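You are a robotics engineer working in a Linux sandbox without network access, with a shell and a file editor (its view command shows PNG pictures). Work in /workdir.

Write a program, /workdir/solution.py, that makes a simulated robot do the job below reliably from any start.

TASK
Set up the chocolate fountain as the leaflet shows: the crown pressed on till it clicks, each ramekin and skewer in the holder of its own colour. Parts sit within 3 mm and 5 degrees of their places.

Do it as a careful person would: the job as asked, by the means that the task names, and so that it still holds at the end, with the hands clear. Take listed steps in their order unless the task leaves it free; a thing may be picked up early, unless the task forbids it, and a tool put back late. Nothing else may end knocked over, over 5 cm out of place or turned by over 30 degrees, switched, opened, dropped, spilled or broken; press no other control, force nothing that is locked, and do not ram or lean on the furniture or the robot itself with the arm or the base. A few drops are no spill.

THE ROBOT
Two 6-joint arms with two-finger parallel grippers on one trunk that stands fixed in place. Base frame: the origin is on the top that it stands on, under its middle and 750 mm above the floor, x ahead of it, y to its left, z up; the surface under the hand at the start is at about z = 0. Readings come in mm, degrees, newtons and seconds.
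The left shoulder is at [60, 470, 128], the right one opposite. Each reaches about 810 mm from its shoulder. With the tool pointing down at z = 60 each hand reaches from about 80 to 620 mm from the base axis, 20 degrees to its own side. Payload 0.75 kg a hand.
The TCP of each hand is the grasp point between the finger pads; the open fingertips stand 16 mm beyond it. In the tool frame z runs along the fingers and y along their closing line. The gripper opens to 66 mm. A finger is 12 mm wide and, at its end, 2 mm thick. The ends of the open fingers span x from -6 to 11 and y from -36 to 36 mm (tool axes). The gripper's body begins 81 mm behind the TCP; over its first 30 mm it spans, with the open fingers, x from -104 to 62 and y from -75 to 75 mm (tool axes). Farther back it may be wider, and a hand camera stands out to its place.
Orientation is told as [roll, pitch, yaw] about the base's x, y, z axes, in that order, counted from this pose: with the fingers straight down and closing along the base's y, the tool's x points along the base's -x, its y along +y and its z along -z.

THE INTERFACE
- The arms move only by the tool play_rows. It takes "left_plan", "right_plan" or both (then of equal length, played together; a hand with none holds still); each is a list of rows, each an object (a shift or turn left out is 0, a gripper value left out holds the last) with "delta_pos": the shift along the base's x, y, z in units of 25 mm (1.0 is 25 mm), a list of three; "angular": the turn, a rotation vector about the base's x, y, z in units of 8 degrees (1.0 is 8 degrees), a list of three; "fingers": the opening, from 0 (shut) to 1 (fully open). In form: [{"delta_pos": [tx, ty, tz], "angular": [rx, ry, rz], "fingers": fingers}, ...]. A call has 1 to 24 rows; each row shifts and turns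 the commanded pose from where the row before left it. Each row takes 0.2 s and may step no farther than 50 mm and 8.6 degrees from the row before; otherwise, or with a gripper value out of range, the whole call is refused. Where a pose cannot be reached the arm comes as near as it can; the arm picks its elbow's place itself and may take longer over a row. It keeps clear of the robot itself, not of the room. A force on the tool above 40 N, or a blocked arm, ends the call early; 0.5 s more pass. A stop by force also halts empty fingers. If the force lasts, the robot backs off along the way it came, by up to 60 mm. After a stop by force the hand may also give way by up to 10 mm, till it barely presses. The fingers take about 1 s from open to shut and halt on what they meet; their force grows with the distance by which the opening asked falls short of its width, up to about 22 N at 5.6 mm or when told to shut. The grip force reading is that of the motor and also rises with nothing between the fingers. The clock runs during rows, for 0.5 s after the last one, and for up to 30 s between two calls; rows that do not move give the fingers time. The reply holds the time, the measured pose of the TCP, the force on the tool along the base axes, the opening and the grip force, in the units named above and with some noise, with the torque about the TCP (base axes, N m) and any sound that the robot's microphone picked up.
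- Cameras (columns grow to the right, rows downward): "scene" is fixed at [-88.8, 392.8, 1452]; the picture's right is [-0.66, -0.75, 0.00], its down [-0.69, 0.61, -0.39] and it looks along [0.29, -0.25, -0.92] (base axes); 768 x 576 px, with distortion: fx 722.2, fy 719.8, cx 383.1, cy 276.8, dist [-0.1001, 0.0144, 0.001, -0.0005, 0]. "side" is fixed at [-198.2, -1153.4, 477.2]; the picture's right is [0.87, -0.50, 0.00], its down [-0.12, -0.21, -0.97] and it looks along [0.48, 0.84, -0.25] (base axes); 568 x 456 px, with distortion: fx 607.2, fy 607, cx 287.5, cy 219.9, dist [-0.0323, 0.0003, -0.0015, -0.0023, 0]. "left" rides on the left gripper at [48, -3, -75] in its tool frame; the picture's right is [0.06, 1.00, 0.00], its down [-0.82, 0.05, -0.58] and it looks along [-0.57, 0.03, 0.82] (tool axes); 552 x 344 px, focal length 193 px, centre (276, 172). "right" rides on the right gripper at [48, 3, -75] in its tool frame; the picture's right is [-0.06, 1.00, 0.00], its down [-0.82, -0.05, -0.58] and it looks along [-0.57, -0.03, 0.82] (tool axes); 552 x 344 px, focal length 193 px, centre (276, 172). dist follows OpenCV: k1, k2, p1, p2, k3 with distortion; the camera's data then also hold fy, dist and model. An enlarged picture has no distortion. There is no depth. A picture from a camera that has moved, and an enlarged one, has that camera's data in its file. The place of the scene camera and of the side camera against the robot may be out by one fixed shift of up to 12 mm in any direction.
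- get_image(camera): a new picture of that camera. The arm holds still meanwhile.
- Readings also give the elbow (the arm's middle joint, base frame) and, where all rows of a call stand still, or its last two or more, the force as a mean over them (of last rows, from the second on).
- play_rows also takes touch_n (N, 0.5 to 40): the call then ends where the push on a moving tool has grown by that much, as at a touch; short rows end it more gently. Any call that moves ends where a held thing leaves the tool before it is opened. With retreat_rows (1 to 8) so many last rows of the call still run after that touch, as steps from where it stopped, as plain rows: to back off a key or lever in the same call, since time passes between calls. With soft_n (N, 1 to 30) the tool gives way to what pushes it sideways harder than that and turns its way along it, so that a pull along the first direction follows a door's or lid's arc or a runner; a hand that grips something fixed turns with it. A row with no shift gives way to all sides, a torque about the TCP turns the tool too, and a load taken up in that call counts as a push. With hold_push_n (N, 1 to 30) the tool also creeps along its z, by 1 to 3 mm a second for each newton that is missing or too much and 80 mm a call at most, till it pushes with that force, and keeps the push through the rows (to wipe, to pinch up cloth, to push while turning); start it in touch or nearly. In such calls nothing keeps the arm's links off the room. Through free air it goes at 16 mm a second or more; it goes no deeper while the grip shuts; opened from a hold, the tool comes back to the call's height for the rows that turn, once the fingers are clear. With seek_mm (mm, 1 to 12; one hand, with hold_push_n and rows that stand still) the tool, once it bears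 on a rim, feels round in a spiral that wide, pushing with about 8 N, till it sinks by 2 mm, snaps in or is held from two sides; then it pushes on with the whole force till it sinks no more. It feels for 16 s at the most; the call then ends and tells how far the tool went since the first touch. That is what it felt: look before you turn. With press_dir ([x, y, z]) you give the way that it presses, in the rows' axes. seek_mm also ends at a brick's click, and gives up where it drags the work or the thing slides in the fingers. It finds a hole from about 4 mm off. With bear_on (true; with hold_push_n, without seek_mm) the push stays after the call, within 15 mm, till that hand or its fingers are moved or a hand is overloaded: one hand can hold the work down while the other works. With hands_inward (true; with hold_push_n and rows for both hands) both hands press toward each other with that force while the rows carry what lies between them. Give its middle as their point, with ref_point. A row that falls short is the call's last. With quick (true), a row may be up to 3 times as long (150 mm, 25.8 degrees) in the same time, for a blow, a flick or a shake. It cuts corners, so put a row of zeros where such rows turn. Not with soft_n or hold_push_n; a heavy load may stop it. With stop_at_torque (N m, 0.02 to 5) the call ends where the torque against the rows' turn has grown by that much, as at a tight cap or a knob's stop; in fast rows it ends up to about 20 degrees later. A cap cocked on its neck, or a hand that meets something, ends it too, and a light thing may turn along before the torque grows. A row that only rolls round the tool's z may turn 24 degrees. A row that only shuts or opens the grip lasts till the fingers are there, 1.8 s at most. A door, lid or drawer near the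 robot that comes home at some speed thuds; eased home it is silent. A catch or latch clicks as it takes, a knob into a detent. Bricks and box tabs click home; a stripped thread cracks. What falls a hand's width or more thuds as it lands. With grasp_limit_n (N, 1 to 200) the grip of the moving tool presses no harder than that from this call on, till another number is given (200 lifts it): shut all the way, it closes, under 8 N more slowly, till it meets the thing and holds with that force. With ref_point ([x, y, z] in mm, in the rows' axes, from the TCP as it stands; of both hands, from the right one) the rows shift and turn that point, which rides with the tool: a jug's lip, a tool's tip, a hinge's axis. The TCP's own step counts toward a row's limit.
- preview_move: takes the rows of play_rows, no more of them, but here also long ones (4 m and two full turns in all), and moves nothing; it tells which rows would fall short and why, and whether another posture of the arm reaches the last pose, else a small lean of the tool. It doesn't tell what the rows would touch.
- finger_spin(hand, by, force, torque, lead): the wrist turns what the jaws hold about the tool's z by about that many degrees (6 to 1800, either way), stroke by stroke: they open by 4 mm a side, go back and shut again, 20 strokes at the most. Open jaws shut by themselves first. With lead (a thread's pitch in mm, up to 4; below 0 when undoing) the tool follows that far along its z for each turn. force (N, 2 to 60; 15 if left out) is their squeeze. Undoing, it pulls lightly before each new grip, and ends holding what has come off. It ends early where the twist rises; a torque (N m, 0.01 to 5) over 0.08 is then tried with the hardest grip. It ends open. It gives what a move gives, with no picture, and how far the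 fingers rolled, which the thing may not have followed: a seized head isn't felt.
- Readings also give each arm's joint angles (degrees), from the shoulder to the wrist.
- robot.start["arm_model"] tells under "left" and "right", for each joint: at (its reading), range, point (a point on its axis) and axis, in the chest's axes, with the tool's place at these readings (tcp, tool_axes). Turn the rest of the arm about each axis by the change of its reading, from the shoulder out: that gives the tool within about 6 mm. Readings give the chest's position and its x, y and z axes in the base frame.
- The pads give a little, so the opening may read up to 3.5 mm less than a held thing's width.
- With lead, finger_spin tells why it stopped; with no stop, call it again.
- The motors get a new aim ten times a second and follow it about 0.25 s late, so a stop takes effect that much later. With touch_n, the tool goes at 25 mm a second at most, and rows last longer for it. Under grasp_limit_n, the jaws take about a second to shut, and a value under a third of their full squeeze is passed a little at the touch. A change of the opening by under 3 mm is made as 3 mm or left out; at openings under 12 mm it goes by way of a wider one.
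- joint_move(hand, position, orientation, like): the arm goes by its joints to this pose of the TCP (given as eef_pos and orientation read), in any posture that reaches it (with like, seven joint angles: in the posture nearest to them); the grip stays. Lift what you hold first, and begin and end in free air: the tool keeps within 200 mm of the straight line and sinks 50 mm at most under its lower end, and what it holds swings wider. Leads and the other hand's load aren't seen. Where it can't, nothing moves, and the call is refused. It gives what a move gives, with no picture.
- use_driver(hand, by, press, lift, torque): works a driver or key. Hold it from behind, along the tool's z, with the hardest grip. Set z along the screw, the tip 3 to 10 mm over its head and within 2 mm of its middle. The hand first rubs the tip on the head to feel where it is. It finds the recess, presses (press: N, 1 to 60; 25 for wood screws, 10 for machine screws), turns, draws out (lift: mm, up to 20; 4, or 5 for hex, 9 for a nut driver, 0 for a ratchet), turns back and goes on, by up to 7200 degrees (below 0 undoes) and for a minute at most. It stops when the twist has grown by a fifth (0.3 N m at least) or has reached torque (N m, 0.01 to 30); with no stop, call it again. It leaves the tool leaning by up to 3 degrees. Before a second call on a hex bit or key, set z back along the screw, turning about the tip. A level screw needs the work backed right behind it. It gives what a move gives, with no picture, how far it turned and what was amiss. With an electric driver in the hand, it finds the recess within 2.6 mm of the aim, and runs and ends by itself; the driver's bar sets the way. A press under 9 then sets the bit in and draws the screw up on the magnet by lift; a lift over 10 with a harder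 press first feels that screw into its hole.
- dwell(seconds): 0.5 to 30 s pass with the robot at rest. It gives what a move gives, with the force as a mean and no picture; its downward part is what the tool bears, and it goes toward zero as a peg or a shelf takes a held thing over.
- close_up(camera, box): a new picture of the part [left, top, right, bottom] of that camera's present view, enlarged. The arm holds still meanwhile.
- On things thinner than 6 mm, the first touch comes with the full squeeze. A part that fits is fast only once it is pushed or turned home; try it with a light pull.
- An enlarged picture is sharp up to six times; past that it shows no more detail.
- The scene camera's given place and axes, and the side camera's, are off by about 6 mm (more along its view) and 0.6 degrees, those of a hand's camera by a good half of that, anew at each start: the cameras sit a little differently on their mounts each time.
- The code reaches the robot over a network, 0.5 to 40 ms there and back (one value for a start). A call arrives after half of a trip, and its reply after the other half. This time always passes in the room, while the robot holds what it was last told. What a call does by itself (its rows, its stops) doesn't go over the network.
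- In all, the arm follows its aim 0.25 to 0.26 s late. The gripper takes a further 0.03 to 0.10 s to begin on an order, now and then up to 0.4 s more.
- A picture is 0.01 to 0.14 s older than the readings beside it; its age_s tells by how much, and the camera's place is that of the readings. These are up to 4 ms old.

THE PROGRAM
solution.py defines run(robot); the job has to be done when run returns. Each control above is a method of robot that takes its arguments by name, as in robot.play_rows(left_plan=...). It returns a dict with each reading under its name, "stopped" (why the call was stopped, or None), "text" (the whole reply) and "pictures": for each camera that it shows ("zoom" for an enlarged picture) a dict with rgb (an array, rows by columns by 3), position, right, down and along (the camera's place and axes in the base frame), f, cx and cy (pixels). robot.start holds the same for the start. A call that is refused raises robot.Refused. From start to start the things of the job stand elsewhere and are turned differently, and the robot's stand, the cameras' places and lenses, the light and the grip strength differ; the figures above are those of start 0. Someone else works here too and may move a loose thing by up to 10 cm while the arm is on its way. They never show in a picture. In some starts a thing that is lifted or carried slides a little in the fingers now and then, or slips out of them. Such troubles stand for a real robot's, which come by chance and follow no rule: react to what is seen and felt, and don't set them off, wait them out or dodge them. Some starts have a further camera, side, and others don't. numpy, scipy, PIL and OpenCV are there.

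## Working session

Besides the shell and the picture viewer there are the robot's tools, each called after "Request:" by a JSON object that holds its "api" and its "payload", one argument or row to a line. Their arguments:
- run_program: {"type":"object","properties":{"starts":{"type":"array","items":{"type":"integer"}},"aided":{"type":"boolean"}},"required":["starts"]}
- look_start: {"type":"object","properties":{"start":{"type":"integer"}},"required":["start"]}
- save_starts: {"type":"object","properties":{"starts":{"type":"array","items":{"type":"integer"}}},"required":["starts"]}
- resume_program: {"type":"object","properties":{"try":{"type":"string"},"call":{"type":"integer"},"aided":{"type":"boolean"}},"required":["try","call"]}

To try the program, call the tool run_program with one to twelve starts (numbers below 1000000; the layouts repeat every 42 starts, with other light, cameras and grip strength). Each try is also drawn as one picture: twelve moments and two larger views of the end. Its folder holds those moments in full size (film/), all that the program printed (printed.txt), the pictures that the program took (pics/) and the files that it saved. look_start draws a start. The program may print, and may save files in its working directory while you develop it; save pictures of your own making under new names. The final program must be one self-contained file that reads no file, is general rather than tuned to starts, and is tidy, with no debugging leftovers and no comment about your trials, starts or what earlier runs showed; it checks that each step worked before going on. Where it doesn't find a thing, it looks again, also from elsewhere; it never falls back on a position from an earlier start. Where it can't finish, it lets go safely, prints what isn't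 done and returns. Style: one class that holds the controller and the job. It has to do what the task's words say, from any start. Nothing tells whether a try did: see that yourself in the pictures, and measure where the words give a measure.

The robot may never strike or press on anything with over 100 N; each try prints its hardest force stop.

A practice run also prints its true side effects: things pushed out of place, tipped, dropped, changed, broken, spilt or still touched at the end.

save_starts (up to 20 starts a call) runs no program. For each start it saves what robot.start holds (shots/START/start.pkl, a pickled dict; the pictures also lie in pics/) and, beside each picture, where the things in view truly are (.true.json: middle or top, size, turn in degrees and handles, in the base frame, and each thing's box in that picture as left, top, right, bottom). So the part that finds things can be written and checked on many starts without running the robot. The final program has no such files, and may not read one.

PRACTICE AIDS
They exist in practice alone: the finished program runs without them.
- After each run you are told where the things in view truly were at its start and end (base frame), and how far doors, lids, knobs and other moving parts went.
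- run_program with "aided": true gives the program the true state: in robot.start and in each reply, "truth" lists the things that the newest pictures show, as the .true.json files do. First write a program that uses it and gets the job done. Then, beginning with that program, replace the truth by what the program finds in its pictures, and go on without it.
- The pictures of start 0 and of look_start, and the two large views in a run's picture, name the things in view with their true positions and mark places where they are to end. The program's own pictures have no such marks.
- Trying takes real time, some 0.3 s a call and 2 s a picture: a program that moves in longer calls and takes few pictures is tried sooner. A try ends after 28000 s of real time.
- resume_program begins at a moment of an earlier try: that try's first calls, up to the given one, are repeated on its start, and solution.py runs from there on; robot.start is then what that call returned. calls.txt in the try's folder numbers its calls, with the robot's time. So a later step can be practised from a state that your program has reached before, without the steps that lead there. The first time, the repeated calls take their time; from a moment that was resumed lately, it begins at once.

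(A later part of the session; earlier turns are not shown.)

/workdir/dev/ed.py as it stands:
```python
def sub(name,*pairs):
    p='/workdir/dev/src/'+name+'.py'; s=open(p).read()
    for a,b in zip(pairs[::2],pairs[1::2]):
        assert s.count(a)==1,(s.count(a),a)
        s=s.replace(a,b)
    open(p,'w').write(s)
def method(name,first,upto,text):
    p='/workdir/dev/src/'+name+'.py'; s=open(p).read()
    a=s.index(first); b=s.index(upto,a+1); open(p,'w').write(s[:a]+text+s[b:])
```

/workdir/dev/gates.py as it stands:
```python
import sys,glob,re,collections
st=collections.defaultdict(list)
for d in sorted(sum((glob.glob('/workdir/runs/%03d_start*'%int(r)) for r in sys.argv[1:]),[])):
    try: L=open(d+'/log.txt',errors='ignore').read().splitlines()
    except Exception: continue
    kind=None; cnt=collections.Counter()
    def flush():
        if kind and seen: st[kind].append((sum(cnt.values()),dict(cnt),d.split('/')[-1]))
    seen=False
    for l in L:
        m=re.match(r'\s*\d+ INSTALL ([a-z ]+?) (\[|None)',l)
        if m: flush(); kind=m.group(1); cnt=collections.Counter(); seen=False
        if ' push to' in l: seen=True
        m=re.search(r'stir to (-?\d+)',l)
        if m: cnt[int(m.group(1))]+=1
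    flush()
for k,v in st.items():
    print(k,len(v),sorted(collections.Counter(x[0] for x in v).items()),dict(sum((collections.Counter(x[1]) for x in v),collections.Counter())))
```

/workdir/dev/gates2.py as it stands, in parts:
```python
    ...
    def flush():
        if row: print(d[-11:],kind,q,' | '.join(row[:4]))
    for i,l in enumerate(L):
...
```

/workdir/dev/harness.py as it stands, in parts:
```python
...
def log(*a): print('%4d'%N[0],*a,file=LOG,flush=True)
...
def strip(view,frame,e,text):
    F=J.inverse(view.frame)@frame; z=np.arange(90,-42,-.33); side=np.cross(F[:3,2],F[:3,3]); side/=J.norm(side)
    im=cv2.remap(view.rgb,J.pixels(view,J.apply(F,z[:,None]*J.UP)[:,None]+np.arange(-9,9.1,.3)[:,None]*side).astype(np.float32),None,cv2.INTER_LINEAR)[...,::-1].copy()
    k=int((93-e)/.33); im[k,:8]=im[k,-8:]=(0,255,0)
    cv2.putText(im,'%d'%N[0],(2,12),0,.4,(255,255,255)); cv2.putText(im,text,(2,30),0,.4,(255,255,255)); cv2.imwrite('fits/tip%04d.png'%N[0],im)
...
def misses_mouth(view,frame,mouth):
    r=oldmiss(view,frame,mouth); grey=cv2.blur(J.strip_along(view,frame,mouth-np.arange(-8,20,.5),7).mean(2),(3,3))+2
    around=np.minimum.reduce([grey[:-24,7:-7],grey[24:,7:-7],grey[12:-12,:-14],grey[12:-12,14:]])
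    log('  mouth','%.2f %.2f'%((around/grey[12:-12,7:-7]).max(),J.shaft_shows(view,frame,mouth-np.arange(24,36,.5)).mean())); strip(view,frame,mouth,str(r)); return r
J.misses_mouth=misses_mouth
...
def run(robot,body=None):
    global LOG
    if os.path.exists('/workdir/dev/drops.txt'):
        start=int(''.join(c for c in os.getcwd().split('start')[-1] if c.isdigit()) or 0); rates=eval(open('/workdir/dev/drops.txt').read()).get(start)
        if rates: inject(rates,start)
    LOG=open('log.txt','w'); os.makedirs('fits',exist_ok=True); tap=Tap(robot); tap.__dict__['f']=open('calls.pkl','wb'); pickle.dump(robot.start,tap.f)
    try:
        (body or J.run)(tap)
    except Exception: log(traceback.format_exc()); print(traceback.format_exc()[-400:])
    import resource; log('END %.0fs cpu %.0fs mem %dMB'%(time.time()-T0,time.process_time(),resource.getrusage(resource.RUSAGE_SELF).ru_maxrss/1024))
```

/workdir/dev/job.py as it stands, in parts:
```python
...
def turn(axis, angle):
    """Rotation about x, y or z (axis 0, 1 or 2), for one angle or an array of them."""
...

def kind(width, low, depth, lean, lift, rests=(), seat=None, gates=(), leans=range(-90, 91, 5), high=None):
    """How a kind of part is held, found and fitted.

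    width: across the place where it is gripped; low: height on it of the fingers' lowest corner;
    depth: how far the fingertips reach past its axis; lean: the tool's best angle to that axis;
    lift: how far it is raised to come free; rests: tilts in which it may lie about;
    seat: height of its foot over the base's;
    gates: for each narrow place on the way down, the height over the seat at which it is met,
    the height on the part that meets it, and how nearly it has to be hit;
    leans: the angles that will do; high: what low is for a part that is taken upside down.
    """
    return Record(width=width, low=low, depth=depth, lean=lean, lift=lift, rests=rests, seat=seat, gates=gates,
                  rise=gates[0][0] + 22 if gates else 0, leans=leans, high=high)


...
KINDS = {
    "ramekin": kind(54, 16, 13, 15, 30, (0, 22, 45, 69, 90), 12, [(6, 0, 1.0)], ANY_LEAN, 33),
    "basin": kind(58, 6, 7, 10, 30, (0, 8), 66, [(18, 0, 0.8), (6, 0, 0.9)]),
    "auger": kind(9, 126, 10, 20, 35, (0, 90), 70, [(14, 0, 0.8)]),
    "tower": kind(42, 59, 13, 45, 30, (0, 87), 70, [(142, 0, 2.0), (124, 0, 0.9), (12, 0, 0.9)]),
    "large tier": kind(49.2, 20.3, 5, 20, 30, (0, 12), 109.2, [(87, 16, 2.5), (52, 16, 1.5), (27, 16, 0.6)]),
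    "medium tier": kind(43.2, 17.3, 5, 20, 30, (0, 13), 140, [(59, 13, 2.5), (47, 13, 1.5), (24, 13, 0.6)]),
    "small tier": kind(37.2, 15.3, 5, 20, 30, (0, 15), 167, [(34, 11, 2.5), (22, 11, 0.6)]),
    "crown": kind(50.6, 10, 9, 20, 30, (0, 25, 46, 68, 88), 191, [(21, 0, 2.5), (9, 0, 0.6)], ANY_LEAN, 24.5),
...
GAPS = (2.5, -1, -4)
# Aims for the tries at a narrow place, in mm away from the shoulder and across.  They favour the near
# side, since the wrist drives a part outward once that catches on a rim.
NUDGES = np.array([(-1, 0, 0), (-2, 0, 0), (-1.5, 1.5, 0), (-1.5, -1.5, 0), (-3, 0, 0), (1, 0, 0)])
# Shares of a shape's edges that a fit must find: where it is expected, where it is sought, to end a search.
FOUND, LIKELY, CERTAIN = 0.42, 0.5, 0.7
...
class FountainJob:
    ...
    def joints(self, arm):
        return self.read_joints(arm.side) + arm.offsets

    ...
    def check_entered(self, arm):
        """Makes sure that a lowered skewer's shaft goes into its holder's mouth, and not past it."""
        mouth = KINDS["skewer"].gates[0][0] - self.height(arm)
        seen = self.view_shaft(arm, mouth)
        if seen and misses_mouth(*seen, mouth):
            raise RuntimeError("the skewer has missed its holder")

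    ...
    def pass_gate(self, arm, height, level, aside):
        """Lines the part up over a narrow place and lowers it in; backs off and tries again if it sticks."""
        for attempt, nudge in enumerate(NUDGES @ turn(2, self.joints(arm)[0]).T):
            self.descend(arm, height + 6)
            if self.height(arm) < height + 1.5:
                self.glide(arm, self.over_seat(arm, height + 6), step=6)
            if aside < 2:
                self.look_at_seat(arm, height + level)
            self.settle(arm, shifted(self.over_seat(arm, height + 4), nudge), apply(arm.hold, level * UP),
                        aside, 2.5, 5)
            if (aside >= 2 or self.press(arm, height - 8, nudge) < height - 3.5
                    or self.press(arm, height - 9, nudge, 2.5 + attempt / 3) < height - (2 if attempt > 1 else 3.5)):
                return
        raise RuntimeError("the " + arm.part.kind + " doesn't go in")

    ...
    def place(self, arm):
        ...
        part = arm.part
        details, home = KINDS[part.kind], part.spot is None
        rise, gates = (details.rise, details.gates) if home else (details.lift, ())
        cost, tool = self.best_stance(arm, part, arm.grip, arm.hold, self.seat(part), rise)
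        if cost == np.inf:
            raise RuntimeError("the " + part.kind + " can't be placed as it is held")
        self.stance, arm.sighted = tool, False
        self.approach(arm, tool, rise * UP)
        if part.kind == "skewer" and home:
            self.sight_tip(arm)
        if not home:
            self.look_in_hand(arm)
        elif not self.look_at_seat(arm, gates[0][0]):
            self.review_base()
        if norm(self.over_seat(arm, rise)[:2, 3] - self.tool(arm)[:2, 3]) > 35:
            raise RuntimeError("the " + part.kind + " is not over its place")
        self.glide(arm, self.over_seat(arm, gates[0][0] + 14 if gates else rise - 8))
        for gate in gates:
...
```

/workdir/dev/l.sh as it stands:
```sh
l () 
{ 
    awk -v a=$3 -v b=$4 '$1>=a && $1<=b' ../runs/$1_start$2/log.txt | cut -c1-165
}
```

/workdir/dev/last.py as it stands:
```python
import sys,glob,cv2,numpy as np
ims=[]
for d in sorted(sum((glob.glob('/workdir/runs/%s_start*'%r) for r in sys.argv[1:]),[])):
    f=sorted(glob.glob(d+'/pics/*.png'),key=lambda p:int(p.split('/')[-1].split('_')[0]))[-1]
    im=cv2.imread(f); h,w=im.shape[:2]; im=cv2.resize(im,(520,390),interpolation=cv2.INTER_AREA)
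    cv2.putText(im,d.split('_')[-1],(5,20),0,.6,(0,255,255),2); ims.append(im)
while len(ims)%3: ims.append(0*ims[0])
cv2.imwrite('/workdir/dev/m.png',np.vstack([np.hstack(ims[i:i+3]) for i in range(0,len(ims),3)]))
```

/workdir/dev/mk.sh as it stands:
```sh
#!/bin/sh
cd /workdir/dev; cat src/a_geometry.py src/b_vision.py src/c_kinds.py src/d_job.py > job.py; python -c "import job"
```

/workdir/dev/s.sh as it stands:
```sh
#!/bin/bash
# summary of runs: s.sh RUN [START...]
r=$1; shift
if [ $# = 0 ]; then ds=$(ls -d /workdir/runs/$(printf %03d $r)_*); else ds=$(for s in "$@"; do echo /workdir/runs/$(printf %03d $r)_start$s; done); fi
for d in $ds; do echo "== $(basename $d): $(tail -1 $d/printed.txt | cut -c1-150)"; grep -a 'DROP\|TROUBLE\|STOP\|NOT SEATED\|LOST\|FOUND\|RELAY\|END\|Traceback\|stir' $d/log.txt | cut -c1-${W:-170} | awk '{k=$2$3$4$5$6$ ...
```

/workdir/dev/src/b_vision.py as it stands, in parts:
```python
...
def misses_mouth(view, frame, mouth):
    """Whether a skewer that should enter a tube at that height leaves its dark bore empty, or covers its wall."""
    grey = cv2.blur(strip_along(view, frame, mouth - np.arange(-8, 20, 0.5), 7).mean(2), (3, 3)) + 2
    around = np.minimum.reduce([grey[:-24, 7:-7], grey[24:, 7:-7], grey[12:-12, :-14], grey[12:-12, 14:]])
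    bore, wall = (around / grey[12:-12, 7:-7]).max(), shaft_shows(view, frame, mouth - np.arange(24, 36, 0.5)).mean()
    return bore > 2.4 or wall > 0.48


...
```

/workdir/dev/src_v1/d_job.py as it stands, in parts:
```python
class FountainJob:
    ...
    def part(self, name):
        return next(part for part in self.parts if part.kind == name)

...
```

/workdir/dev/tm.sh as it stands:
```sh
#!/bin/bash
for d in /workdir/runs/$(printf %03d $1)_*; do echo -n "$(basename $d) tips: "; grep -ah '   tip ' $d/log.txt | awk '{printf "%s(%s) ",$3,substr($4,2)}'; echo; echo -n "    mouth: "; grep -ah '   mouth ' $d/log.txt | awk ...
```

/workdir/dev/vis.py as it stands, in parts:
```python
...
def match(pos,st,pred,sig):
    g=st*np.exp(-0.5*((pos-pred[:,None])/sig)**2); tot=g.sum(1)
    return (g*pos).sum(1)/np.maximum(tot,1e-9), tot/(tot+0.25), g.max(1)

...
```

```bash
cd /workdir/dev; cat > /tmp/e.py <<'E'
import sys; sys.path.insert(0,'/workdir/dev')
from ed import *
sub('b_vision','np.arange(24, 36, 0.5)','np.arange(16, 28, 0.5)','wall > 0.48','wall > 0.62')
sub('d_job','''        if part.kind == "skewer" and home:
            self.check_entered(arm)''','''        if part.kind == "skewer" and home and part.tries < 7:
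            self.check_entered(arm)''')
E
python /tmp/e.py; sed -i 's/np.arange(24,36,.5)/np.arange(16,28,.5)/' harness.py; ./mk.sh
cat > slips.py <<'E'
import glob,re,os,collections
runs=0; seen=set()
for d in sorted(glob.glob('/workdir/runs/0[123]*_start*')):
    if not os.path.exists(d+'/log.txt') or int(d.split('/')[-1][:3])<14 or '029' in d: continue
    L=open(d+'/log.txt',errors='ignore').read().splitlines(); runs+=1; kind=None; inj=any(' DROP ' in l for l in L)
    for i,l in enumerate(L):
        m=re.match(r'\s*\d+ INSTALL ([a-z ]+?) (\[.*?\]|None)',l)
        if m: kind,frm=m[1],m[2]
        if 'TROUBLE' in l and ('left the tool' in l or 'has slipped' in l):
            f=next((x for x in L[i:i+150] if 'FOUND '+kind in x or "can't be found" in x),'')
            print(d[-12:],'inj' if inj else '',kind,re.sub(r'\s+',' ',frm),'|',l.split('<')[-1].replace(' install ','')[:34],'|',re.sub(r'\s+',' ',f[11:]).replace(kind,'')[:36],'|',open(d+'/printed.txt').read().strip().splitlines()[-1][:12])
print(runs)
E
python slips.py
```

```text
s/017_start9  skewer [ 406.8 -107.5 20.6] | place sight_tip glide |  [182.9 324.4 19.3] t90.5 0 | Not in place
s/018_start0  crown [ 517. -378.2 0.7] | place approach travel |  [420.2 -35.1 52.3] t99.0 None | Not in place
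s/019_start1  basin [401.3 309.6 12.1] | fetch lift glide |  [399.9 310.1 11.9] t0.1 None | The fountain
s/019_start1  crown [ 385.2 -398.6 0.4] | fetch lift glide |  [ 387. -397.6 -0.1] t0.4 None | The fountain
s/019_start2  skewer [ 461.2 -149.4 24. ] |  back_off glide |  [363.5 189.2 24. ] t3.9 0 | The fountain
s/019_start7  medium tier [254.4 237.3 12.3] | place approach travel |  [382. 111. 75.5] t87.3 None | The fountain
/020_start18 inj ramekin None | place approach travel travel |  [ 276.7 -184.9 12.5] t0.4 0 | The fountain
/021_start14 inj tower [ 410. -182.9 12.2] | fetch lift look_in_hand check_grip |  [440.5 -93.8 56.7] t43.0 None | Not in place
/021_start17 inj large tier None | fetch lift glide |  [302.2 418.1 15.4] t0.1 None | The fountain
/021_start22 inj small tier [ 363.1 -217.8 12.4] | fetch lift glide |  [ 363.7 -216. 12.7] t0.7 None | Not in place
/022_start23  medium tier [306.9 231.1 12.3] | place approach travel |  [344. 162.8 20.2] t10.4 None | The fountain
/023_start30  ramekin [ 181.8 -265.8 9.4] | place approach travel |  [ 114.8 -204.4 42.8] t179.8 0 | The fountain
/023_start30  ramekin [ 261.7 -136.7 12.7] | place approach travel |  [ 201.8 -118.2 54.6] t179.4 1 | The fountain
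/023_start34  ramekin [ 229.9 -368.5 27. ] | fetch lift glide |  [ 222.1 -375. 26.5] t89.4 2 | The fountain
/023_start34  medium tier [138.9 322.4 9.4] | place approach travel |  [212.4 261.2 12.2] t0.3 None | The fountain
/023_start35  large tier [279.9 388.2 12. ] | fetch lift glide |  [279.1 387.6 11.9] t0.3 None | The fountain
/024_start36  ramekin [ 201.3 -335.1 12. ] | place approach travel |  [ 231.7 -295.7 12.5] t0.3 2 | The fountain
/024_start41  ramekin [ 252.7 -203.9 12. ] | fetch lift glide |  [ 248.5 -205.2 14.4] t33.9 0 | The fountain
/024_start41  basin [461.1 256.5 12.5] | fetch lift glide |  [460.4 255.5 12.2] t0.0 None | The fountain
/024_start41  basin None | fetch lift glide |  [458.8 256.8 12.2] t0.0 None | The fountain
/026_start77  ramekin [ 224.3 -334.8 27.5] | place approach travel |  [ 191.3 -233.7 27.2] t90.7 1 | The fountain
/026_start80  ramekin [ 238.6 -303.6 11.9] | place approach travel |  [ 271.8 -250.4 38.8] t90.0 2 | Not in place
/026_start80  basin [416.7 303. 12.6] | fetch lift glide |  [416.3 303. 12.4] t0.0 None | Not in place
/026_start80  small tier [ 453.3 -401.2 0.4] | place approach travel |  [ 12.9 594.5 32.9] t109.6 None | Not in place
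/026_start83  medium tier [309.4 232.8 11.9] | fetch lift glide |  [312.6 232.5 12.4] t0.2 None | The fountain
/027_start70  ramekin [ 268.6 -257. 12.3] | place approach travel |  [ 282. -212.7 12.1] t0.4 1 | Not in place
/028_start81  basin [404.8 312. 12.2] | place approach travel |  [395.1 262.5 18.9] t8.9 None | The fountain
/028_start81  tower [ 375. -106.4 12.5] | fetch lift look_in_hand check_grip |  | The fountain
/030_start91  medium tier [255.5 238.7 12.2] | place approach travel |  [302.4 164.7 18.8] t8.7 None | The fountain
/031_start94  large tier [284.2 458.4 12.5] | place approach travel |  [310.6 430.6 11.9] t0.2 None | The fountain
/031_start99  large tier [213.1 430.8 12.3] | place approach travel |  [243.3 404.7 12.6] t0.2 None | The fountain
86
```

Request:
{"api": "run_program", "payload": {
  "starts": [100,101,102,103,104,105]
}}

```text
start 100: the program ran to its end; ended at 887 s after 666 calls; force stops 0; side effects: none; picture: runs/032_start100/film.png
truly, at the start (base frame, mm): fountain base middle [347.0, 71.0, 54.0], turned -90.0 degrees; fountain basin middle [406.0, 308.0, 32.0], turned -90.0 degrees; auger middle [447.0, 443.0, 95.0], turned -90.0 degrees; fountain tower middle [360.0, -129.0, 77.0], turned -90.0 degrees; large tier middle [287.0, 494.0, 26.0], turned 106.0 degrees; medium tier middle [268.0, 292.0, 25.0], turned -96.0 degrees; small tier middle [359.0, -292.0, 24.0], turned -78.0 degrees; strawberry ramekin middle [147.0, -321.0, 27.0], turned 82.0 degrees; sponge ramekin middle [232.0, -214.0, 34.0], turned 36.0 degrees; marshmallow ramekin middle [243.0, -119.0, 34.0], turned 133.0 degrees; dipping skewer middle [455.0, -144.0, 88.0], turned -90.0 degrees; dipping skewer middle [452.0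, -302.0, 88.0], turned -90.0 degrees; dipping skewer middle [452.0, -224.0, 88.0], turned -90.0 degrees; dipping skewer middle [455.0, -108.0, 88.0], turned -90.0 degrees; dipping skewer middle [456.0, -262.0, 88.0], turned -90.0 degrees; dipping skewer middle [455.0, -186.0, 88.0], turned -90.0 degrees
truly, at the end (base frame, mm): fountain base middle [347.0, 71.0, 54.0], turned -90.0 degrees; fountain basin middle [349.0, 71.0, 98.0], turned -110.0 degrees; auger middle [348.0, 71.0, 153.0], turned -142.0 degrees; fountain tower middle [349.0, 70.0, 147.0], turned -82.0 degrees; large tier middle [350.0, 70.0, 136.0], turned 27.0 degrees; medium tier middle [350.0, 70.0, 165.0], turned -104.0 degrees; small tier middle [350.0, 70.0, 191.0], turned 30.0 degrees; strawberry ramekin middle [272.0, 143.0, 46.0], turned 79.0 degrees; sponge ramekin middle [242.0, 71.0, 46.0], turned 25.0 degrees; marshmallow ramekin middle [273.0, -2.0, 46.0], turned 143.0 degrees; dipping skewer middle [353.0, 191.0, 88.0], turned 30.0 degrees; dipping skewer middle [395.0, 180.0, 88.0], turned 14.0 degrees; dipping skewer middle [432.0, 155.0, 88.0], turned 39.0 degrees; dipping skewer middle [435.0, -10.0, 88.0], turned -120.0 degrees; dipping skewer middle [400.0, -37.0, 88.0], turned -70.0 degrees; dipping skewer middle [354.0, -46.0, 88.0], turned -71.0 degrees
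The fountain is set up.

start 101: the program ran to its end; ended at 893 s after 669 calls; force stops 0; side effects: none; picture: runs/032_start101/film.png
truly, at the start (base frame, mm): fountain base middle [297.0, 71.0, 54.0], turned -90.0 degrees; fountain basin middle [356.0, 308.0, 32.0], turned -90.0 degrees; auger middle [397.0, 443.0, 95.0], turned -90.0 degrees; fountain tower middle [310.0, -129.0, 77.0], turned -90.0 degrees; large tier middle [252.0, 481.0, 27.0], turned 66.0 degrees; medium tier middle [167.0, 346.0, 25.0], turned 179.0 degrees; small tier middle [280.0, -204.0, 24.0], turned 94.0 degrees; strawberry ramekin middle [218.0, -124.0, 34.0], turned -90.0 degrees; sponge ramekin middle [125.0, -201.0, 28.0], turned -43.0 degrees; marshmallow ramekin middle [164.0, -312.0, 34.0], turned -9.0 degrees; dipping skewer middle [405.0, -144.0, 88.0], turned -90.0 degrees; dipping skewer middle [402.0, -302.0, 88.0], turned -90.0 degrees; dipping skewer middle [402.0, -224.0, 88.0], turned -90.0 degrees; dipping skewer middle [405.0, -108.0, 88.0], turned -90.0 degrees; dipping skewer middle [406.0, -262.0, 88.0], turned -90.0 degrees; dipping skewer middle [405.0, -186.0, 88.0], turned -90.0 degrees
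truly, at the end (base frame, mm): fountain base middle [297.0, 71.0, 54.0], turned -90.0 degrees; fountain basin middle [296.0, 71.0, 98.0], turned -119.0 degrees; auger middle [297.0, 71.0, 153.0], turned -147.0 degrees; fountain tower middle [296.0, 71.0, 147.0], turned -81.0 degrees; large tier middle [297.0, 70.0, 136.0], turned 4.0 degrees; medium tier middle [296.0, 71.0, 165.0], turned 157.0 degrees; small tier middle [296.0, 71.0, 191.0], turned 106.0 degrees; strawberry ramekin middle [221.0, 144.0, 46.0], turned -70.0 degrees; sponge ramekin middle [192.0, 72.0, 46.0], turned -111.0 degrees; marshmallow ramekin middle [221.0, -2.0, 46.0], turned -19.0 degrees; dipping skewer middle [304.0, 192.0, 88.0], turned 21.0 degrees; dipping skewer middle [350.0, 181.0, 88.0], turned 41.0 degrees; dipping skewer middle [382.0, 156.0, 88.0], turned 41.0 degrees; dipping skewer middle [383.0, -10.0, 88.0], turned -110.0 degrees; dipping skewer middle [347.0, -39.0, 88.0], turned -60.0 degrees; dipping skewer middle [304.0, -49.0, 88.0], turned -71.0 degrees
The fountain is set up.

start 102: the program ran to its end; ended at 895 s after 639 calls; force stops 0; side effects: none; picture: runs/032_start102/film.png
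truly, at the start (base frame, mm): fountain base middle [347.0, 71.0, 54.0], turned -90.0 degrees; fountain basin middle [406.0, 308.0, 32.0], turned -90.0 degrees; auger middle [447.0, 443.0, 95.0], turned -90.0 degrees; fountain tower middle [360.0, -129.0, 77.0], turned -90.0 degrees; large tier middle [312.0, 504.0, 24.0], turned 134.0 degrees; medium tier middle [195.0, 324.0, 25.0], turned 48.0 degrees; small tier middle [345.0, -247.0, 24.0], turned -162.0 degrees; strawberry ramekin middle [288.0, -341.0, 34.0], turned 54.0 degrees; sponge ramekin middle [202.0, -143.0, 34.0], turned 114.0 degrees; marshmallow ramekin middle [157.0, -329.0, 27.0], turned -87.0 degrees; dipping skewer middle [455.0, -143.0, 88.0], turned -90.0 degrees; dipping skewer middle [452.0, -302.0, 88.0], turned -90.0 degrees; dipping skewer middle [452.0, -224.0, 88.0], turned -90.0 degrees; dipping skewer middle [455.0, -108.0, 88.0], turned -90.0 degrees; dipping skewer middle [456.0, -261.0, 88.0], turned -90.0 degrees; dipping skewer middle [455.0, -186.0, 88.0], turned -90.0 degrees
truly, at the end (base frame, mm): fountain base middle [347.0, 71.0, 54.0], turned -90.0 degrees; fountain basin middle [346.0, 72.0, 98.0], turned -109.0 degrees; auger middle [347.0, 71.0, 153.0], turned -143.0 degrees; fountain tower middle [346.0, 72.0, 147.0], turned -81.0 degrees; large tier middle [346.0, 71.0, 136.0], turned 55.0 degrees; medium tier middle [346.0, 71.0, 165.0], turned 51.0 degrees; small tier middle [346.0, 71.0, 191.0], turned -41.0 degrees; strawberry ramekin middle [272.0, 145.0, 46.0], turned 24.0 degrees; sponge ramekin middle [242.0, 72.0, 46.0], turned 84.0 degrees; marshmallow ramekin middle [272.0, -2.0, 46.0], turned 73.0 degrees; dipping skewer middle [354.0, 191.0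, 88.0], turned 11.0 degrees; dipping skewer middle [397.0, 181.0, 88.0], turned 30.0 degrees; dipping skewer middle [435.0, 152.0, 88.0], turned 40.0 degrees; dipping skewer middle [432.0, -14.0, 88.0], turned -121.0 degrees; dipping skewer middle [399.0, -37.0, 88.0], turned -70.0 degrees; dipping skewer middle [357.0, -47.0, 88.0], turned -69.0 degrees
The fountain is set up.

start 103: the program ran to its end; ended at 881 s after 632 calls; force stops 0; side effects: none; picture: runs/032_start103/film.png
truly, at the start (base frame, mm): fountain base middle [397.0, 71.0, 54.0], turned -90.0 degrees; fountain basin middle [456.0, 308.0, 32.0], turned -90.0 degrees; auger middle [497.0, 443.0, 95.0], turned -90.0 degrees; fountain tower middle [425.0, -133.0, 77.0], turned -86.0 degrees; large tier middle [357.0, 426.0, 27.0], turned -90.0 degrees; medium tier middle [273.0, 270.0, 25.0], turned 3.0 degrees; small tier middle [410.0, -217.0, 24.0], turned -90.0 degrees; strawberry ramekin middle [323.0, -315.0, 34.0], turned 49.0 degrees; sponge ramekin middle [207.0, -249.0, 27.0], turned 82.0 degrees; marshmallow ramekin middle [319.0, -198.0, 34.0], turned 99.0 degrees; dipping skewer middle [505.0, -143.0, 88.0], turned -90.0 degrees; dipping skewer middle [502.0, -302.0, 88.0], turned -90.0 degrees; dipping skewer middle [502.0, -224.0, 88.0], turned -90.0 degrees; dipping skewer middle [505.0, -108.0, 88.0], turned -90.0 degrees; dipping skewer middle [506.0, -261.0, 88.0], turned -90.0 degrees; dipping skewer middle [505.0, -186.0, 88.0], turned -90.0 degrees
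truly, at the end (base frame, mm): fountain base middle [397.0, 71.0, 54.0], turned -90.0 degrees; fountain basin middle [397.0, 70.0, 98.0], turned -74.0 degrees; auger middle [397.0, 71.0, 153.0], turned -131.0 degrees; fountain tower middle [397.0, 70.0, 147.0], turned -89.0 degrees; large tier middle [398.0, 70.0, 136.0], turned -129.0 degrees; medium tier middle [398.0, 70.0, 165.0], turned -6.0 degrees; small tier middle [398.0, 70.0, 191.0], turned 40.0 degrees; strawberry ramekin middle [322.0, 144.0, 46.0], turned -50.0 degrees; sponge ramekin middle [292.0, 72.0, 46.0], turned -50.0 degrees; marshmallow ramekin middle [321.0, -2.0, 46.0], turned 109.0 degrees; dipping skewer middle [404.0, 193.0, 88.0], turned 10.0 degrees; dipping skewer middle [448.0, 183.0, 88.0], turned 29.0 degrees; dipping skewer middle [483.0, 157.0, 88.0], turned 40.0 degrees; dipping skewer middle [482.0, -14.0, 88.0], turned -120.0 degrees; dipping skewer middle [448.0, -35.0, 88.0], turned -80.0 degrees; dipping skewer middle [405.0, -50.0, 88.0], turned -69.0 degrees
The fountain is set up.

start 104: the program ran to its end; ended at 883 s after 665 calls; force stops 0; side effects: none; picture: runs/032_start104/film.png
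truly, at the start (base frame, mm): fountain base middle [347.0, 71.0, 54.0], turned -90.0 degrees; fountain basin middle [406.0, 308.0, 32.0], turned -90.0 degrees; auger middle [447.0, 443.0, 95.0], turned -90.0 degrees; fountain tower middle [360.0, -129.0, 77.0], turned -90.0 degrees; large tier middle [307.0, 426.0, 27.0], turned -90.0 degrees; medium tier middle [198.0, 284.0, 25.0], turned -152.0 degrees; small tier middle [302.0, -311.0, 24.0], turned -151.0 degrees; strawberry ramekin middle [226.0, -136.0, 34.0], turned 17.0 degrees; sponge ramekin middle [268.0, -212.0, 34.0], turned -90.0 degrees; marshmallow ramekin middle [203.0, -312.0, 34.0], turned -107.0 degrees; dipping skewer middle [455.0, -143.0, 88.0], turned -90.0 degrees; dipping skewer middle [452.0, -302.0, 88.0], turned -90.0 degrees; dipping skewer middle [452.0, -224.0, 88.0], turned -90.0 degrees; dipping skewer middle [455.0, -108.0, 88.0], turned -90.0 degrees; dipping skewer middle [456.0, -261.0, 88.0], turned -90.0 degrees; dipping skewer middle [455.0, -186.0, 88.0], turned -90.0 degrees
truly, at the end (base frame, mm): fountain base middle [347.0, 71.0, 54.0], turned -90.0 degrees; fountain basin middle [347.0, 70.0, 98.0], turned -105.0 degrees; auger middle [347.0, 71.0, 153.0], turned -142.0 degrees; fountain tower middle [347.0, 70.0, 147.0], turned -85.0 degrees; large tier middle [347.0, 70.0, 136.0], turned -131.0 degrees; medium tier middle [347.0, 70.0, 165.0], turned -152.0 degrees; small tier middle [347.0, 70.0, 191.0], turned 160.0 degrees; strawberry ramekin middle [272.0, 143.0, 46.0], turned 37.0 degrees; sponge ramekin middle [242.0, 72.0, 46.0], turned -94.0 degrees; marshmallow ramekin middle [271.0, -2.0, 46.0], turned -87.0 degrees; dipping skewer middle [356.0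, 193.0, 88.0], turned 31.0 degrees; dipping skewer middle [396.0, 182.0, 88.0], turned 30.0 degrees; dipping skewer middle [432.0, 157.0, 88.0], turned 42.0 degrees; dipping skewer middle [432.0, -15.0, 88.0], turned -121.0 degrees; dipping skewer middle [395.0, -37.0, 88.0], turned -70.0 degrees; dipping skewer middle [357.0, -51.0, 88.0], turned -80.0 degrees
The fountain is set up.

start 105: the program ran to its end; ended at 857 s after 644 calls; force stops 0; side effects: none; picture: runs/032_start105/film.png
truly, at the start (base frame, mm): fountain base middle [382.0, 35.0, 54.0], turned -89.0 degrees; fountain basin middle [437.0, 273.0, 32.0], turned -89.0 degrees; auger middle [475.0, 409.0, 95.0], turned -89.0 degrees; fountain tower middle [390.0, -171.0, 77.0], turned -45.0 degrees; large tier middle [261.0, 445.0, 24.0], turned 100.0 degrees; medium tier middle [295.0, 262.0, 25.0], turned -172.0 degrees; small tier middle [401.0, -252.0, 24.0], turned -89.0 degrees; strawberry ramekin middle [252.0, -190.0, 34.0], turned -30.0 degrees; sponge ramekin middle [195.0, -345.0, 27.0], turned -89.0 degrees; marshmallow ramekin middle [318.0, -375.0, 34.0], turned 57.0 degrees; dipping skewer middle [494.0, -177.0, 88.0], turned -89.0 degrees; dipping skewer middle [494.0, -336.0, 88.0], turned -89.0 degrees; dipping skewer middle [493.0, -258.0, 88.0], turned -89.0 degrees; dipping skewer middle [493.0, -142.0, 88.0], turned -89.0 degrees; dipping skewer middle [498.0, -295.0, 88.0], turned -89.0 degrees; dipping skewer middle [495.0, -220.0, 88.0], turned -89.0 degrees
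truly, at the end (base frame, mm): fountain base middle [382.0, 35.0, 54.0], turned -89.0 degrees; fountain basin middle [383.0, 35.0, 98.0], turned -117.0 degrees; auger middle [383.0, 35.0, 153.0], turned -140.0 degrees; fountain tower middle [384.0, 34.0, 147.0], turned -27.0 degrees; large tier middle [385.0, 34.0, 136.0], turned -32.0 degrees; medium tier middle [385.0, 34.0, 165.0], turned -178.0 degrees; small tier middle [384.0, 34.0, 191.0], turned -27.0 degrees; strawberry ramekin middle [306.0, 106.0, 46.0], turned 11.0 degrees; sponge ramekin middle [278.0, 34.0, 46.0], turned 178.0 degrees; marshmallow ramekin middle [309.0, -40.0, 46.0], turned 52.0 degrees; dipping skewer middle [390.0, 154.0, 88.0], turned 14.0 degrees; dipping skewer middle [428.0, 145.0, 88.0], turned 29.0 degrees; dipping skewer middle [464.0, 119.0, 88.0], turned 41.0 degrees; dipping skewer middle [468.0, -48.0, 88.0], turned -119.0 degrees; dipping skewer middle [432.0, -73.0, 88.0], turned -69.0 degrees; dipping skewer middle [395.0, -82.0, 88.0], turned -68.0 degrees
The fountain is set up.
```

```bash
cd /workdir/dev; ./s.sh 32 | grep -v ' stir \|LOST' | cut -c1-200; ./tm.sh 32 | grep mouth; python gates.py 32; python last.py 032
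```

```text
== 032_start100: The fountain is set up.
  72   RELAY ('right', 75, 6.1) [ 118.2 -118.    27. ] t90.0 23.4s
 103 STOP stopped in row 5 (right hand): the held thing left the tool; the commanded pose is now the measured one
 103 TROUBLE RuntimeError('the arm was stopped: stopped in row 5 (right hand): the held thing left the tool; the commanded pose is now the measured one') < install fetch 
 163 FOUND ramekin [ 120.1 -106.9   26. ] t88.8 0
 666 END 1127s cpu 90s mem 608MB
== 032_start101: The fountain is set up.
 279 TROUBLE RuntimeError('the medium tier is not where it was') < install fetch close_in aim_at
 289 FOUND medium tier [215.2 322.9  12.6] t0.3 None
 669 END 1253s cpu 67s mem 543MB
== 032_start102: The fountain is set up.
  72   RELAY ('right', 80, 7.7) [109.7 132.   27. ] t90.0 25.4s
 639 END 1142s cpu 90s mem 575MB
== 032_start103: The fountain is set up.
 151 TROUBLE RuntimeError('the basin is not where it was') < install fetch close_in aim_at
 161 FOUND basin [394.9 300.2  12.3] t0.1 None
 632 END 1185s cpu 74s mem 592MB
== 032_start104: The fountain is set up.
 665 END 1233s cpu 64s mem 567MB
== 032_start105: The fountain is set up.
  73 TROUBLE RuntimeError('the ramekin is not where it was') < install fetch close_in aim_at
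  82 FOUND ramekin [ 286.2 -323.7   12. ] t0.4 2
 237 TROUBLE RuntimeError('the tower has slipped') < install fetch lift look_in_hand check_grip
 644 END 1148s cpu 72s mem 633MB
    mouth: 1.47/0.02 1.58/0.27 1.44/0.28 1.40/0.07 1.62/0.18 1.32/0.34 
    mouth: 1.45/0.17 1.65/0.08 1.41/0.14 1.61/0.11 1.57/0.21 1.65/0.02 
    mouth: 1.48/0.15 1.39/0.04 1.41/0.36 1.41/0.25 1.46/0.25 1.53/0.18 
    mouth: 1.31/0.33 1.40/0.19 1.66/0.20 1.39/0.28 1.58/0.36 1.51/0.28 
    mouth: 1.42/0.16 1.90/0.13 1.35/0.26 1.50/0.31 1.57/0.23 1.43/0.12 
    mouth: 1.85/0.15 1.85/0.10 2.37/0.44 1.45/0.28 1.30/0.16 1.53/0.33 
ramekin 20 [(0, 20)] {}
basin 6 [(0, 6)] {}
auger 6 [(0, 4), (1, 2)] {5: 2}
tower 6 [(0, 5), (1, 1)] {3: 1}
large tier 6 [(0, 5), (1, 1)] {18: 1}
medium tier 6 [(0, 5), (1, 1)] {15: 1}
small tier 6 [(0, 2), (1, 1), (3, 1), (5, 2)] {13: 14}
crown 6 [(0, 5), (1, 1)] {0: 1}
skewer 36 [(0, 35), (1, 1)] {21: 1}
```

```bash
cd /workdir; f=$(ls shots/*/pics/*scene.true.json shots/*/*scene.true.json 2>/dev/null | head -1); echo $f; head -c 900 $f; echo; ls runs/032_start100 | head -20; . dev/l.sh; cd dev; l 032 105 228 250 | cut -c1-150; grep -a -B3 -A1 'mouth 2.37' ../runs/032_start105/log.txt | cut -c1-120
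```

```text
shots/0/pics/000_scene.true.json
{"time_s": 0.0, "things": [{"name": "fountain base", "centre": [397.0, 71.0, 54.0], "size": [276.0, 276.0, 84.0], "yaw": -90.0, "tilt": 0, "foot_top_z": [12.0, 96.0], "box": [278, 228, 408, 352]}, {"name": "fountain basin", "centre": [456.0, 308.0, 32.0], "size": [152.0, 152.0, 40.0], "yaw": -90.0, "tilt": 0, "foot_top_z": [12.0, 52.0], "box": [197, 299, 273, 372]}, {"name": "auger", "centre": [497.0, 443.0, 95.0], "size": [21.0, 21.0, 142.0], "yaw": -90.0, "tilt": 0, "foot_top_z": [24.0, 166.0], "box": [150, 341, 177, 369]}, {"name": "fountain tower", "centre": [410.0, -129.0, 77.0], "size": [48.0, 48.0, 130.0], "yaw": -90.0, "tilt": 0, "foot_top_z": [12.0, 142.0], "box": [403, 197, 421, 213]}, {"name": "large tier", "centre": [332.0, 472.0, 27.0], "size": [114.0, 111.0, 29.0], "yaw": 159.0, "tilt": 0, "foot_top_z": [12.0, 41.0], "box": [180, 407, 238, 465]}, {"name": "medium tier", "ce
calls.pkl
calls.txt
film
film.png
fits
log.txt
pics
printed.txt
solution.py
state_0071.pkl
state_0091.pkl
state_0103t.pkl
state_0110.pkl
state_0132.pkl
state_0158.pkl
state_0186.pkl
state_0215.pkl
state_0241.pkl
state_0277.pkl
state_0314.pkl
 228    fit look_at left tower 0.65 n293 [ 391.  -168.6   11.7] t1.1 moved [-1.3 -0.6 -0.2] 1.2deg
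 235   settle 4 [0.4 0.  1. ]
 236   grip 0 -> 40.7
 237 TROUBLE RuntimeError('the tower has slipped') < install fetch lift look_in_hand check_grip
 238   grip 0 -> 34.6
 238 INSTALL tower [ 388.8 -168.3   38. ] t1.7 438s
 239    fit look_in_hand left tower 0.32 n187 [ 388.5 -169.8   38. ] t3.8 moved [ 1.6 -1.5  0.5] 2.7deg
 240   travel left [-59.   8.  71.  20.  55. -25.] err [3.6 0.4 0.5]
 241    fit look_in_hand left tower 0.72 n203 [387.1  37.8 246.1] t0.4 moved [-0.  0.  0.] 0.1deg
 241    locate align plate score 0.00 n 0 [0. 0. 0.] [0. 0. 0.] sd 
 242    locate review_base plate score 0.82 n 450 [0.1 0.1 0. ] [-0.    0.    0.01] sd [0.09 0.08 0.1 ]
 244   push to 148 h 146.8 off [ 0.1 -0.5] F [10.3, -15.0, 5.7]
 244   settle 0 [ 0.6 -1.3  0.8]
 245   push to 130 h 128.9 off [ 1.6 -0.6] F [9.3, -14.1, 4.6]
 246    fit look_in_hand left tower 0.72 n203 [385.2  36.1 210.5] t0.1 moved [-0. -0. -0.] 0.1deg
 246    locate align plate score 0.00 n 0 [0. 0. 0.] [0. 0. 0.] sd 
 250   settle 4 [ 0.2  0.8 -0.3]
 505   settle 1 [-0.2 -0.3  1.7]
 506   push to 22 h 24.1 off [0.  0.5] F [2.8, 2.3, 5.7]
 507   push to 4 h 6.6 off [1.  1.7] F [2.6, 1.6, 5.0]
 508   mouth 2.37 0.44
 509   push to -3 h -0.2 off [1.  2.1] F [2.1, 2.4, 8.0]
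```

View /workdir/dev/m.png

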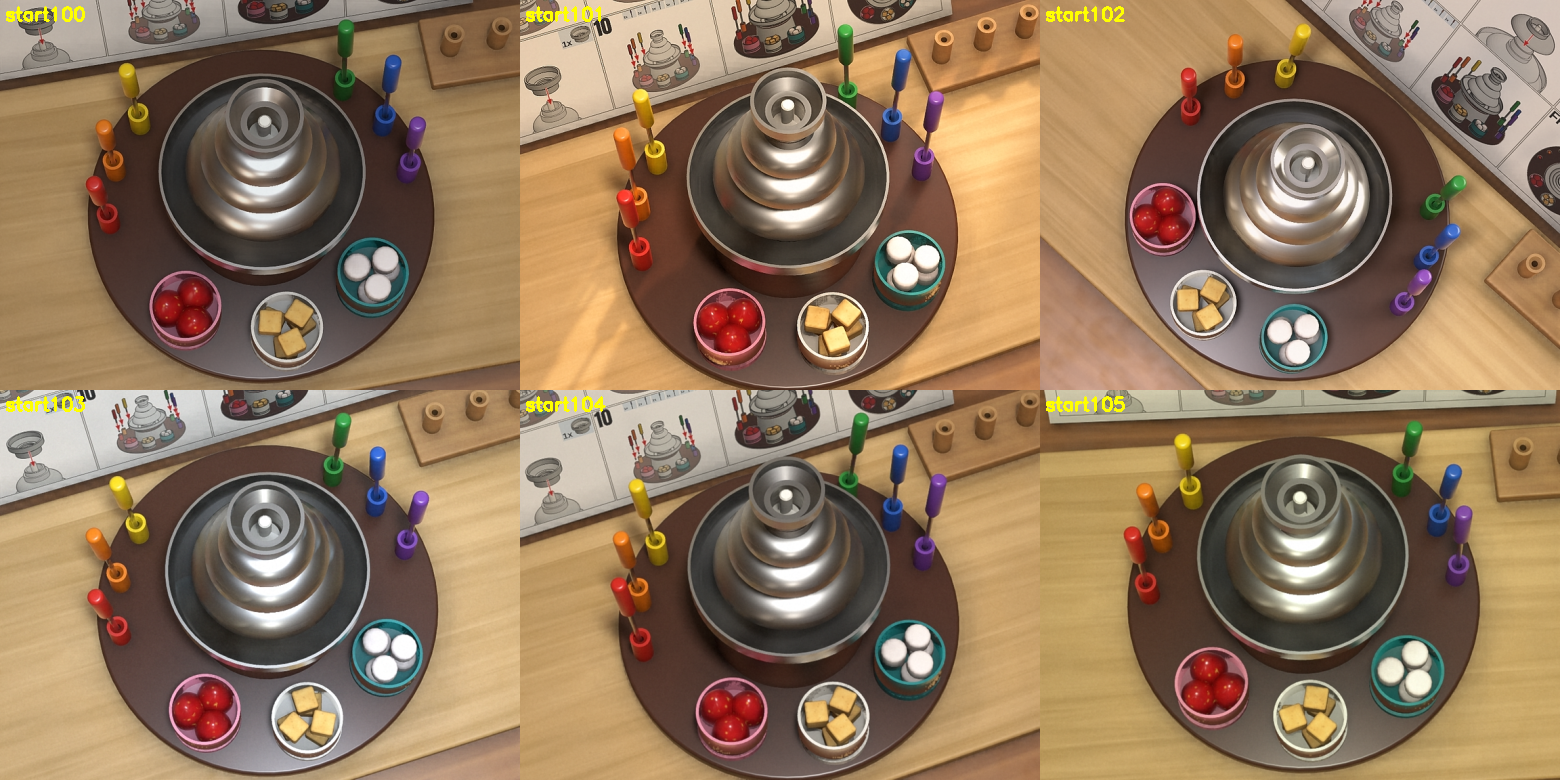

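```bash
cd /workdir/dev; sed -i 's/bore > 2.4/bore > 2.5/' src/b_vision.py; ./mk.sh; sed -i "s/' | '.join(row\[:4\])/' | '.join(row[:6])/" gates2.py; python gates2.py 'small tier' 26 27 28 30 31 32 | sed 's/small tier//; s/  */ /g; s/ sw[0-9.]* \[[^]]*\]//g' | cut -c1-190
```

```text
026_start64 [62 31 44 -1 70 2] OK [0.3 0.4]
026_start72 [63 31 45 -2 70 3] OK [0.3 1. ]
026_start74 [63 31 44 -2 70 3] OK [ 0.1 -0.7]
026_start77 [56 34 38 -2 80 6] OK [-1.2 0. ]
026_start83 [54 27 51 4 67 -6] OK [-0.4 -0.4]
027_start66 [62 27 50 -1 68 2] OK [-0. -0.1] stirred
027_start68 [59 27 50 -1 68 2] no [1.5 0.3] | no [-1.5 0. ] | OK [-0.6 -0.2]
027_start70 [63 30 46 -2 70 3] OK [-0.4 -0.6]
027_start75 [62 30 44 -2 70 3] no [-0.7 -0.4] stirred
027_start78 [63 30 46 -2 69 3] no [-1.4 0.1] stirred
027_start81 [62 27 53 -1 60 1] OK [-1.4 -0.2]
028_start70 [63 30 46 -2 69 3] OK [-0.9 0.4]
028_start81 [62 27 53 -1 61 2] OK [-0.7 0.3]
028_start84 [58 28 54 2 54 -2] no [-0.3 -0.5] | no [-0.8 0.4] | OK [-1.3 1.7]
028_start85 [63 31 44 -2 70 3] no [-0.4 0.4] stirred
028_start86 [62 31 43 -1 71 3] no [-0.5 -0.3] | no [-1.1 -0. ] stirred
028_start87 [52 25 51 -1 80 2] OK [-0.4 -0.3]
030_start88 [60 29 43 0 83 -1] OK [-1.2 0.1]
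030_start89 [62 27 53 -1 60 2] no [-0.5 0.1] | no [-1.7 -0.1] | no [-0.8 1.4] | no [-1.2 -0.9] | no [-2.3 0.8] | no [1.4 0.2] stirred
030_start90 [54 31 42 3 77 -6] OK [-1.2 0.5]
030_start91 [57 31 42 -3 77 6] OK [-0.1 -0.7]
030_start92 [63 31 43 -1 71 2] no [-1. 0.] stirred
030_start93 [65 29 46 2 76 -5] no [-0.3 -0.4] | no [-0.6 -0.3] | no [-1.6 1.3] | no [-0.7 -1.4] | no [-1.7 1.2] | no [ 2.2 -0.3]
030_start93 [ 71 34 37 -15 83 29] OK [0.5 0.4]
031_start94 [63 30 46 -2 69 3] no [ 0.1 -0.9] | no [-0.9 0.6] stirred stirred
031_start95 [56 22 54 1 84 -4] OK [-1.7 0. ]
031_start96 [57 28 50 -4 68 6] OK [-0.8 0.2]
031_start97 [63 30 45 -2 70 3] OK [-0.4 0.5]
031_start98 [54 30 43 3 77 -5] OK [-0.7 -0.2]
031_start99 [63 29 46 -2 69 3] no [-1.4 -0.1] stirred
32_start100 [62 30 46 -1 69 2] OK [-0.7 0.5]
32_start101 [-59 -8 102 -1 41 1] no [0.7 0.6] | no [1.2 0.4] | no [-0.5 1.3] | no [ 1.8 -0.1] | no [-0.3 0.7] | OK [0.9 0.2]
32_start102 [63 26 54 -2 60 3] no [ 0.6 -0.1] stirred
32_start103 [58 28 53 2 54 -3] no [-1. 0.2] | no [0.5 0.7] | no [-0.7 2.1] stirred
32_start104 [63 30 45 -2 70 3] no [-0.6 -0.8] | no [-1.2 -0.1] | no [-0.9 1.7] | no [-1.1 -1.4] | no [-3.3 0.3] | OK [ 2.2 -0.4]
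32_start105 [56 27 51 3 68 -5] OK [-0.6 0.8]
```

```bash
cd /workdir/dev; cat > gates3.py <<'E'
import subprocess,re,sys,numpy as np
for kind in ('large tier','medium tier','small tier','crown','auger','tower'):
    for runs in (['22','23','24','26'],['27','28','30','31','32']+sys.argv[1:]):
        out=subprocess.run(['python','gates2.py',kind]+runs,capture_output=True,text=True).stdout
        A=[(m[1]=='OK',bool(m[3]),*map(float,m[2].split())) for m in re.finditer(r'(OK|no) \[(.*?)\]( stirred)?',out)]; A=np.array(A)
        print('%-12s'%kind,runs[0],' '.join('%+.0f:%d/%d/%d'%(x,A[k,0].sum(),(A[k,:2].max(1)).sum(),k.sum()) for x in range(-3,4) for k in [np.clip(np.rint(A[:,2]),-3,3)==x] if k.any()))
E
python gates3.py
```

```text
large tier   22 -2:2/2/2 -1:4/4/5 +0:6/6/9 +1:3/4/6 +2:1/4/24 +3:0/4/12
large tier   27 -2:6/6/6 -1:12/12/12 +0:4/4/4 +1:1/4/5 +2:0/3/3 +3:0/1/1
medium tier  22 -1:5/5/5 +0:11/11/11 +1:3/5/5 +2:0/2/2 +3:0/1/2
medium tier  27 -2:2/3/3 -1:12/15/15 +0:6/9/15 +1:0/3/4
small tier   22 -1:3/3/3 +0:13/14/20 +1:4/4/4 +2:0/1/1 +3:0/1/1
small tier   27 -3:0/0/1 -2:1/1/6 -1:11/18/28 +0:6/7/15 +1:1/3/5 +2:1/1/4
crown        22 -2:1/1/1 -1:3/4/4 +0:2/10/10 +1:5/7/7 +3:0/1/1
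crown        27 -2:4/4/4 -1:9/17/17 +0:6/8/8 +1:1/1/1
auger        22 -1:3/4/4 +0:10/10/10 +1:7/9/12 +2:0/0/2 +3:0/2/12
auger        27 -2:3/3/3 -1:7/8/8 +0:9/13/13 +1:3/4/4 +3:0/2/2
tower        22 -1:3/3/3 +0:11/11/11 +1:4/7/7 +2:0/3/3
tower        27 -2:10/10/10 -1:8/8/8 +0:7/8/8 +1:1/2/2 +2:0/2/2
```

```bash
cd /workdir/dev; cat > /tmp/e.py <<'E'
import sys; sys.path.insert(0,'/workdir/dev')
from ed import *
sub('c_kinds','''def kind(width, low, depth, lean, lift, rests=(), seat=None, gates=(), leans=range(-90, 91, 5), high=None):''',
'''def kind(width, low, depth, lean, lift, rests=(), seat=None, gates=(), leans=range(-90, 91, 5), high=None, near=1):''',
'''    leans: the angles that will do; high: what low is for a part that is taken upside down.
''','''    leans: the angles that will do; high: what low is for a part that is taken upside down;
    near: how far it is aimed toward the shoulder, since the wrist drives it outward once it catches on a rim.
''','''leans=leans, high=high)''','''leans=leans, high=high, near=near)''',
'''[(34, 11, 2.5), (22, 11, 0.6)]),''','''[(34, 11, 2.5), (22, 11, 0.6)], near=0),''',
'''# Aims for the tries at a narrow place, in mm away from the shoulder and across.  They favour the near
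# side, since the wrist drives a part outward once that catches on a rim.
NUDGES = np.array([(-1, 0, 0), (-2, 0, 0), (-1.5, 1.5, 0), (-1.5, -1.5, 0), (-3, 0, 0), (1, 0, 0)])
''','''# Aims for the tries at a narrow place, in mm away from the shoulder and across.
NUDGES = np.array([(0, 0, 0), (-1, 0, 0), (1.5, 0, 0), (-0.5, 1.5, 0), (-0.5, -1.5, 0), (-2, 0, 0)])
''')
sub('d_job','''        for attempt, nudge in enumerate(NUDGES @ turn(2, self.joints(arm)[0]).T):
''','''        nudges = (NUDGES - (KINDS[arm.part.kind].near, 0, 0)) @ turn(2, self.joints(arm)[0]).T
        for attempt, nudge in enumerate(nudges):
''')
E
python /tmp/e.py; ./mk.sh; awk 'length>120' job.py; rm -rf ../runs/0[01]*/pics ../runs/02[0-7]*/pics; df -h /workdir | tail -1
```

```text
/dev/vda        252G   29G   53G  35% /
```

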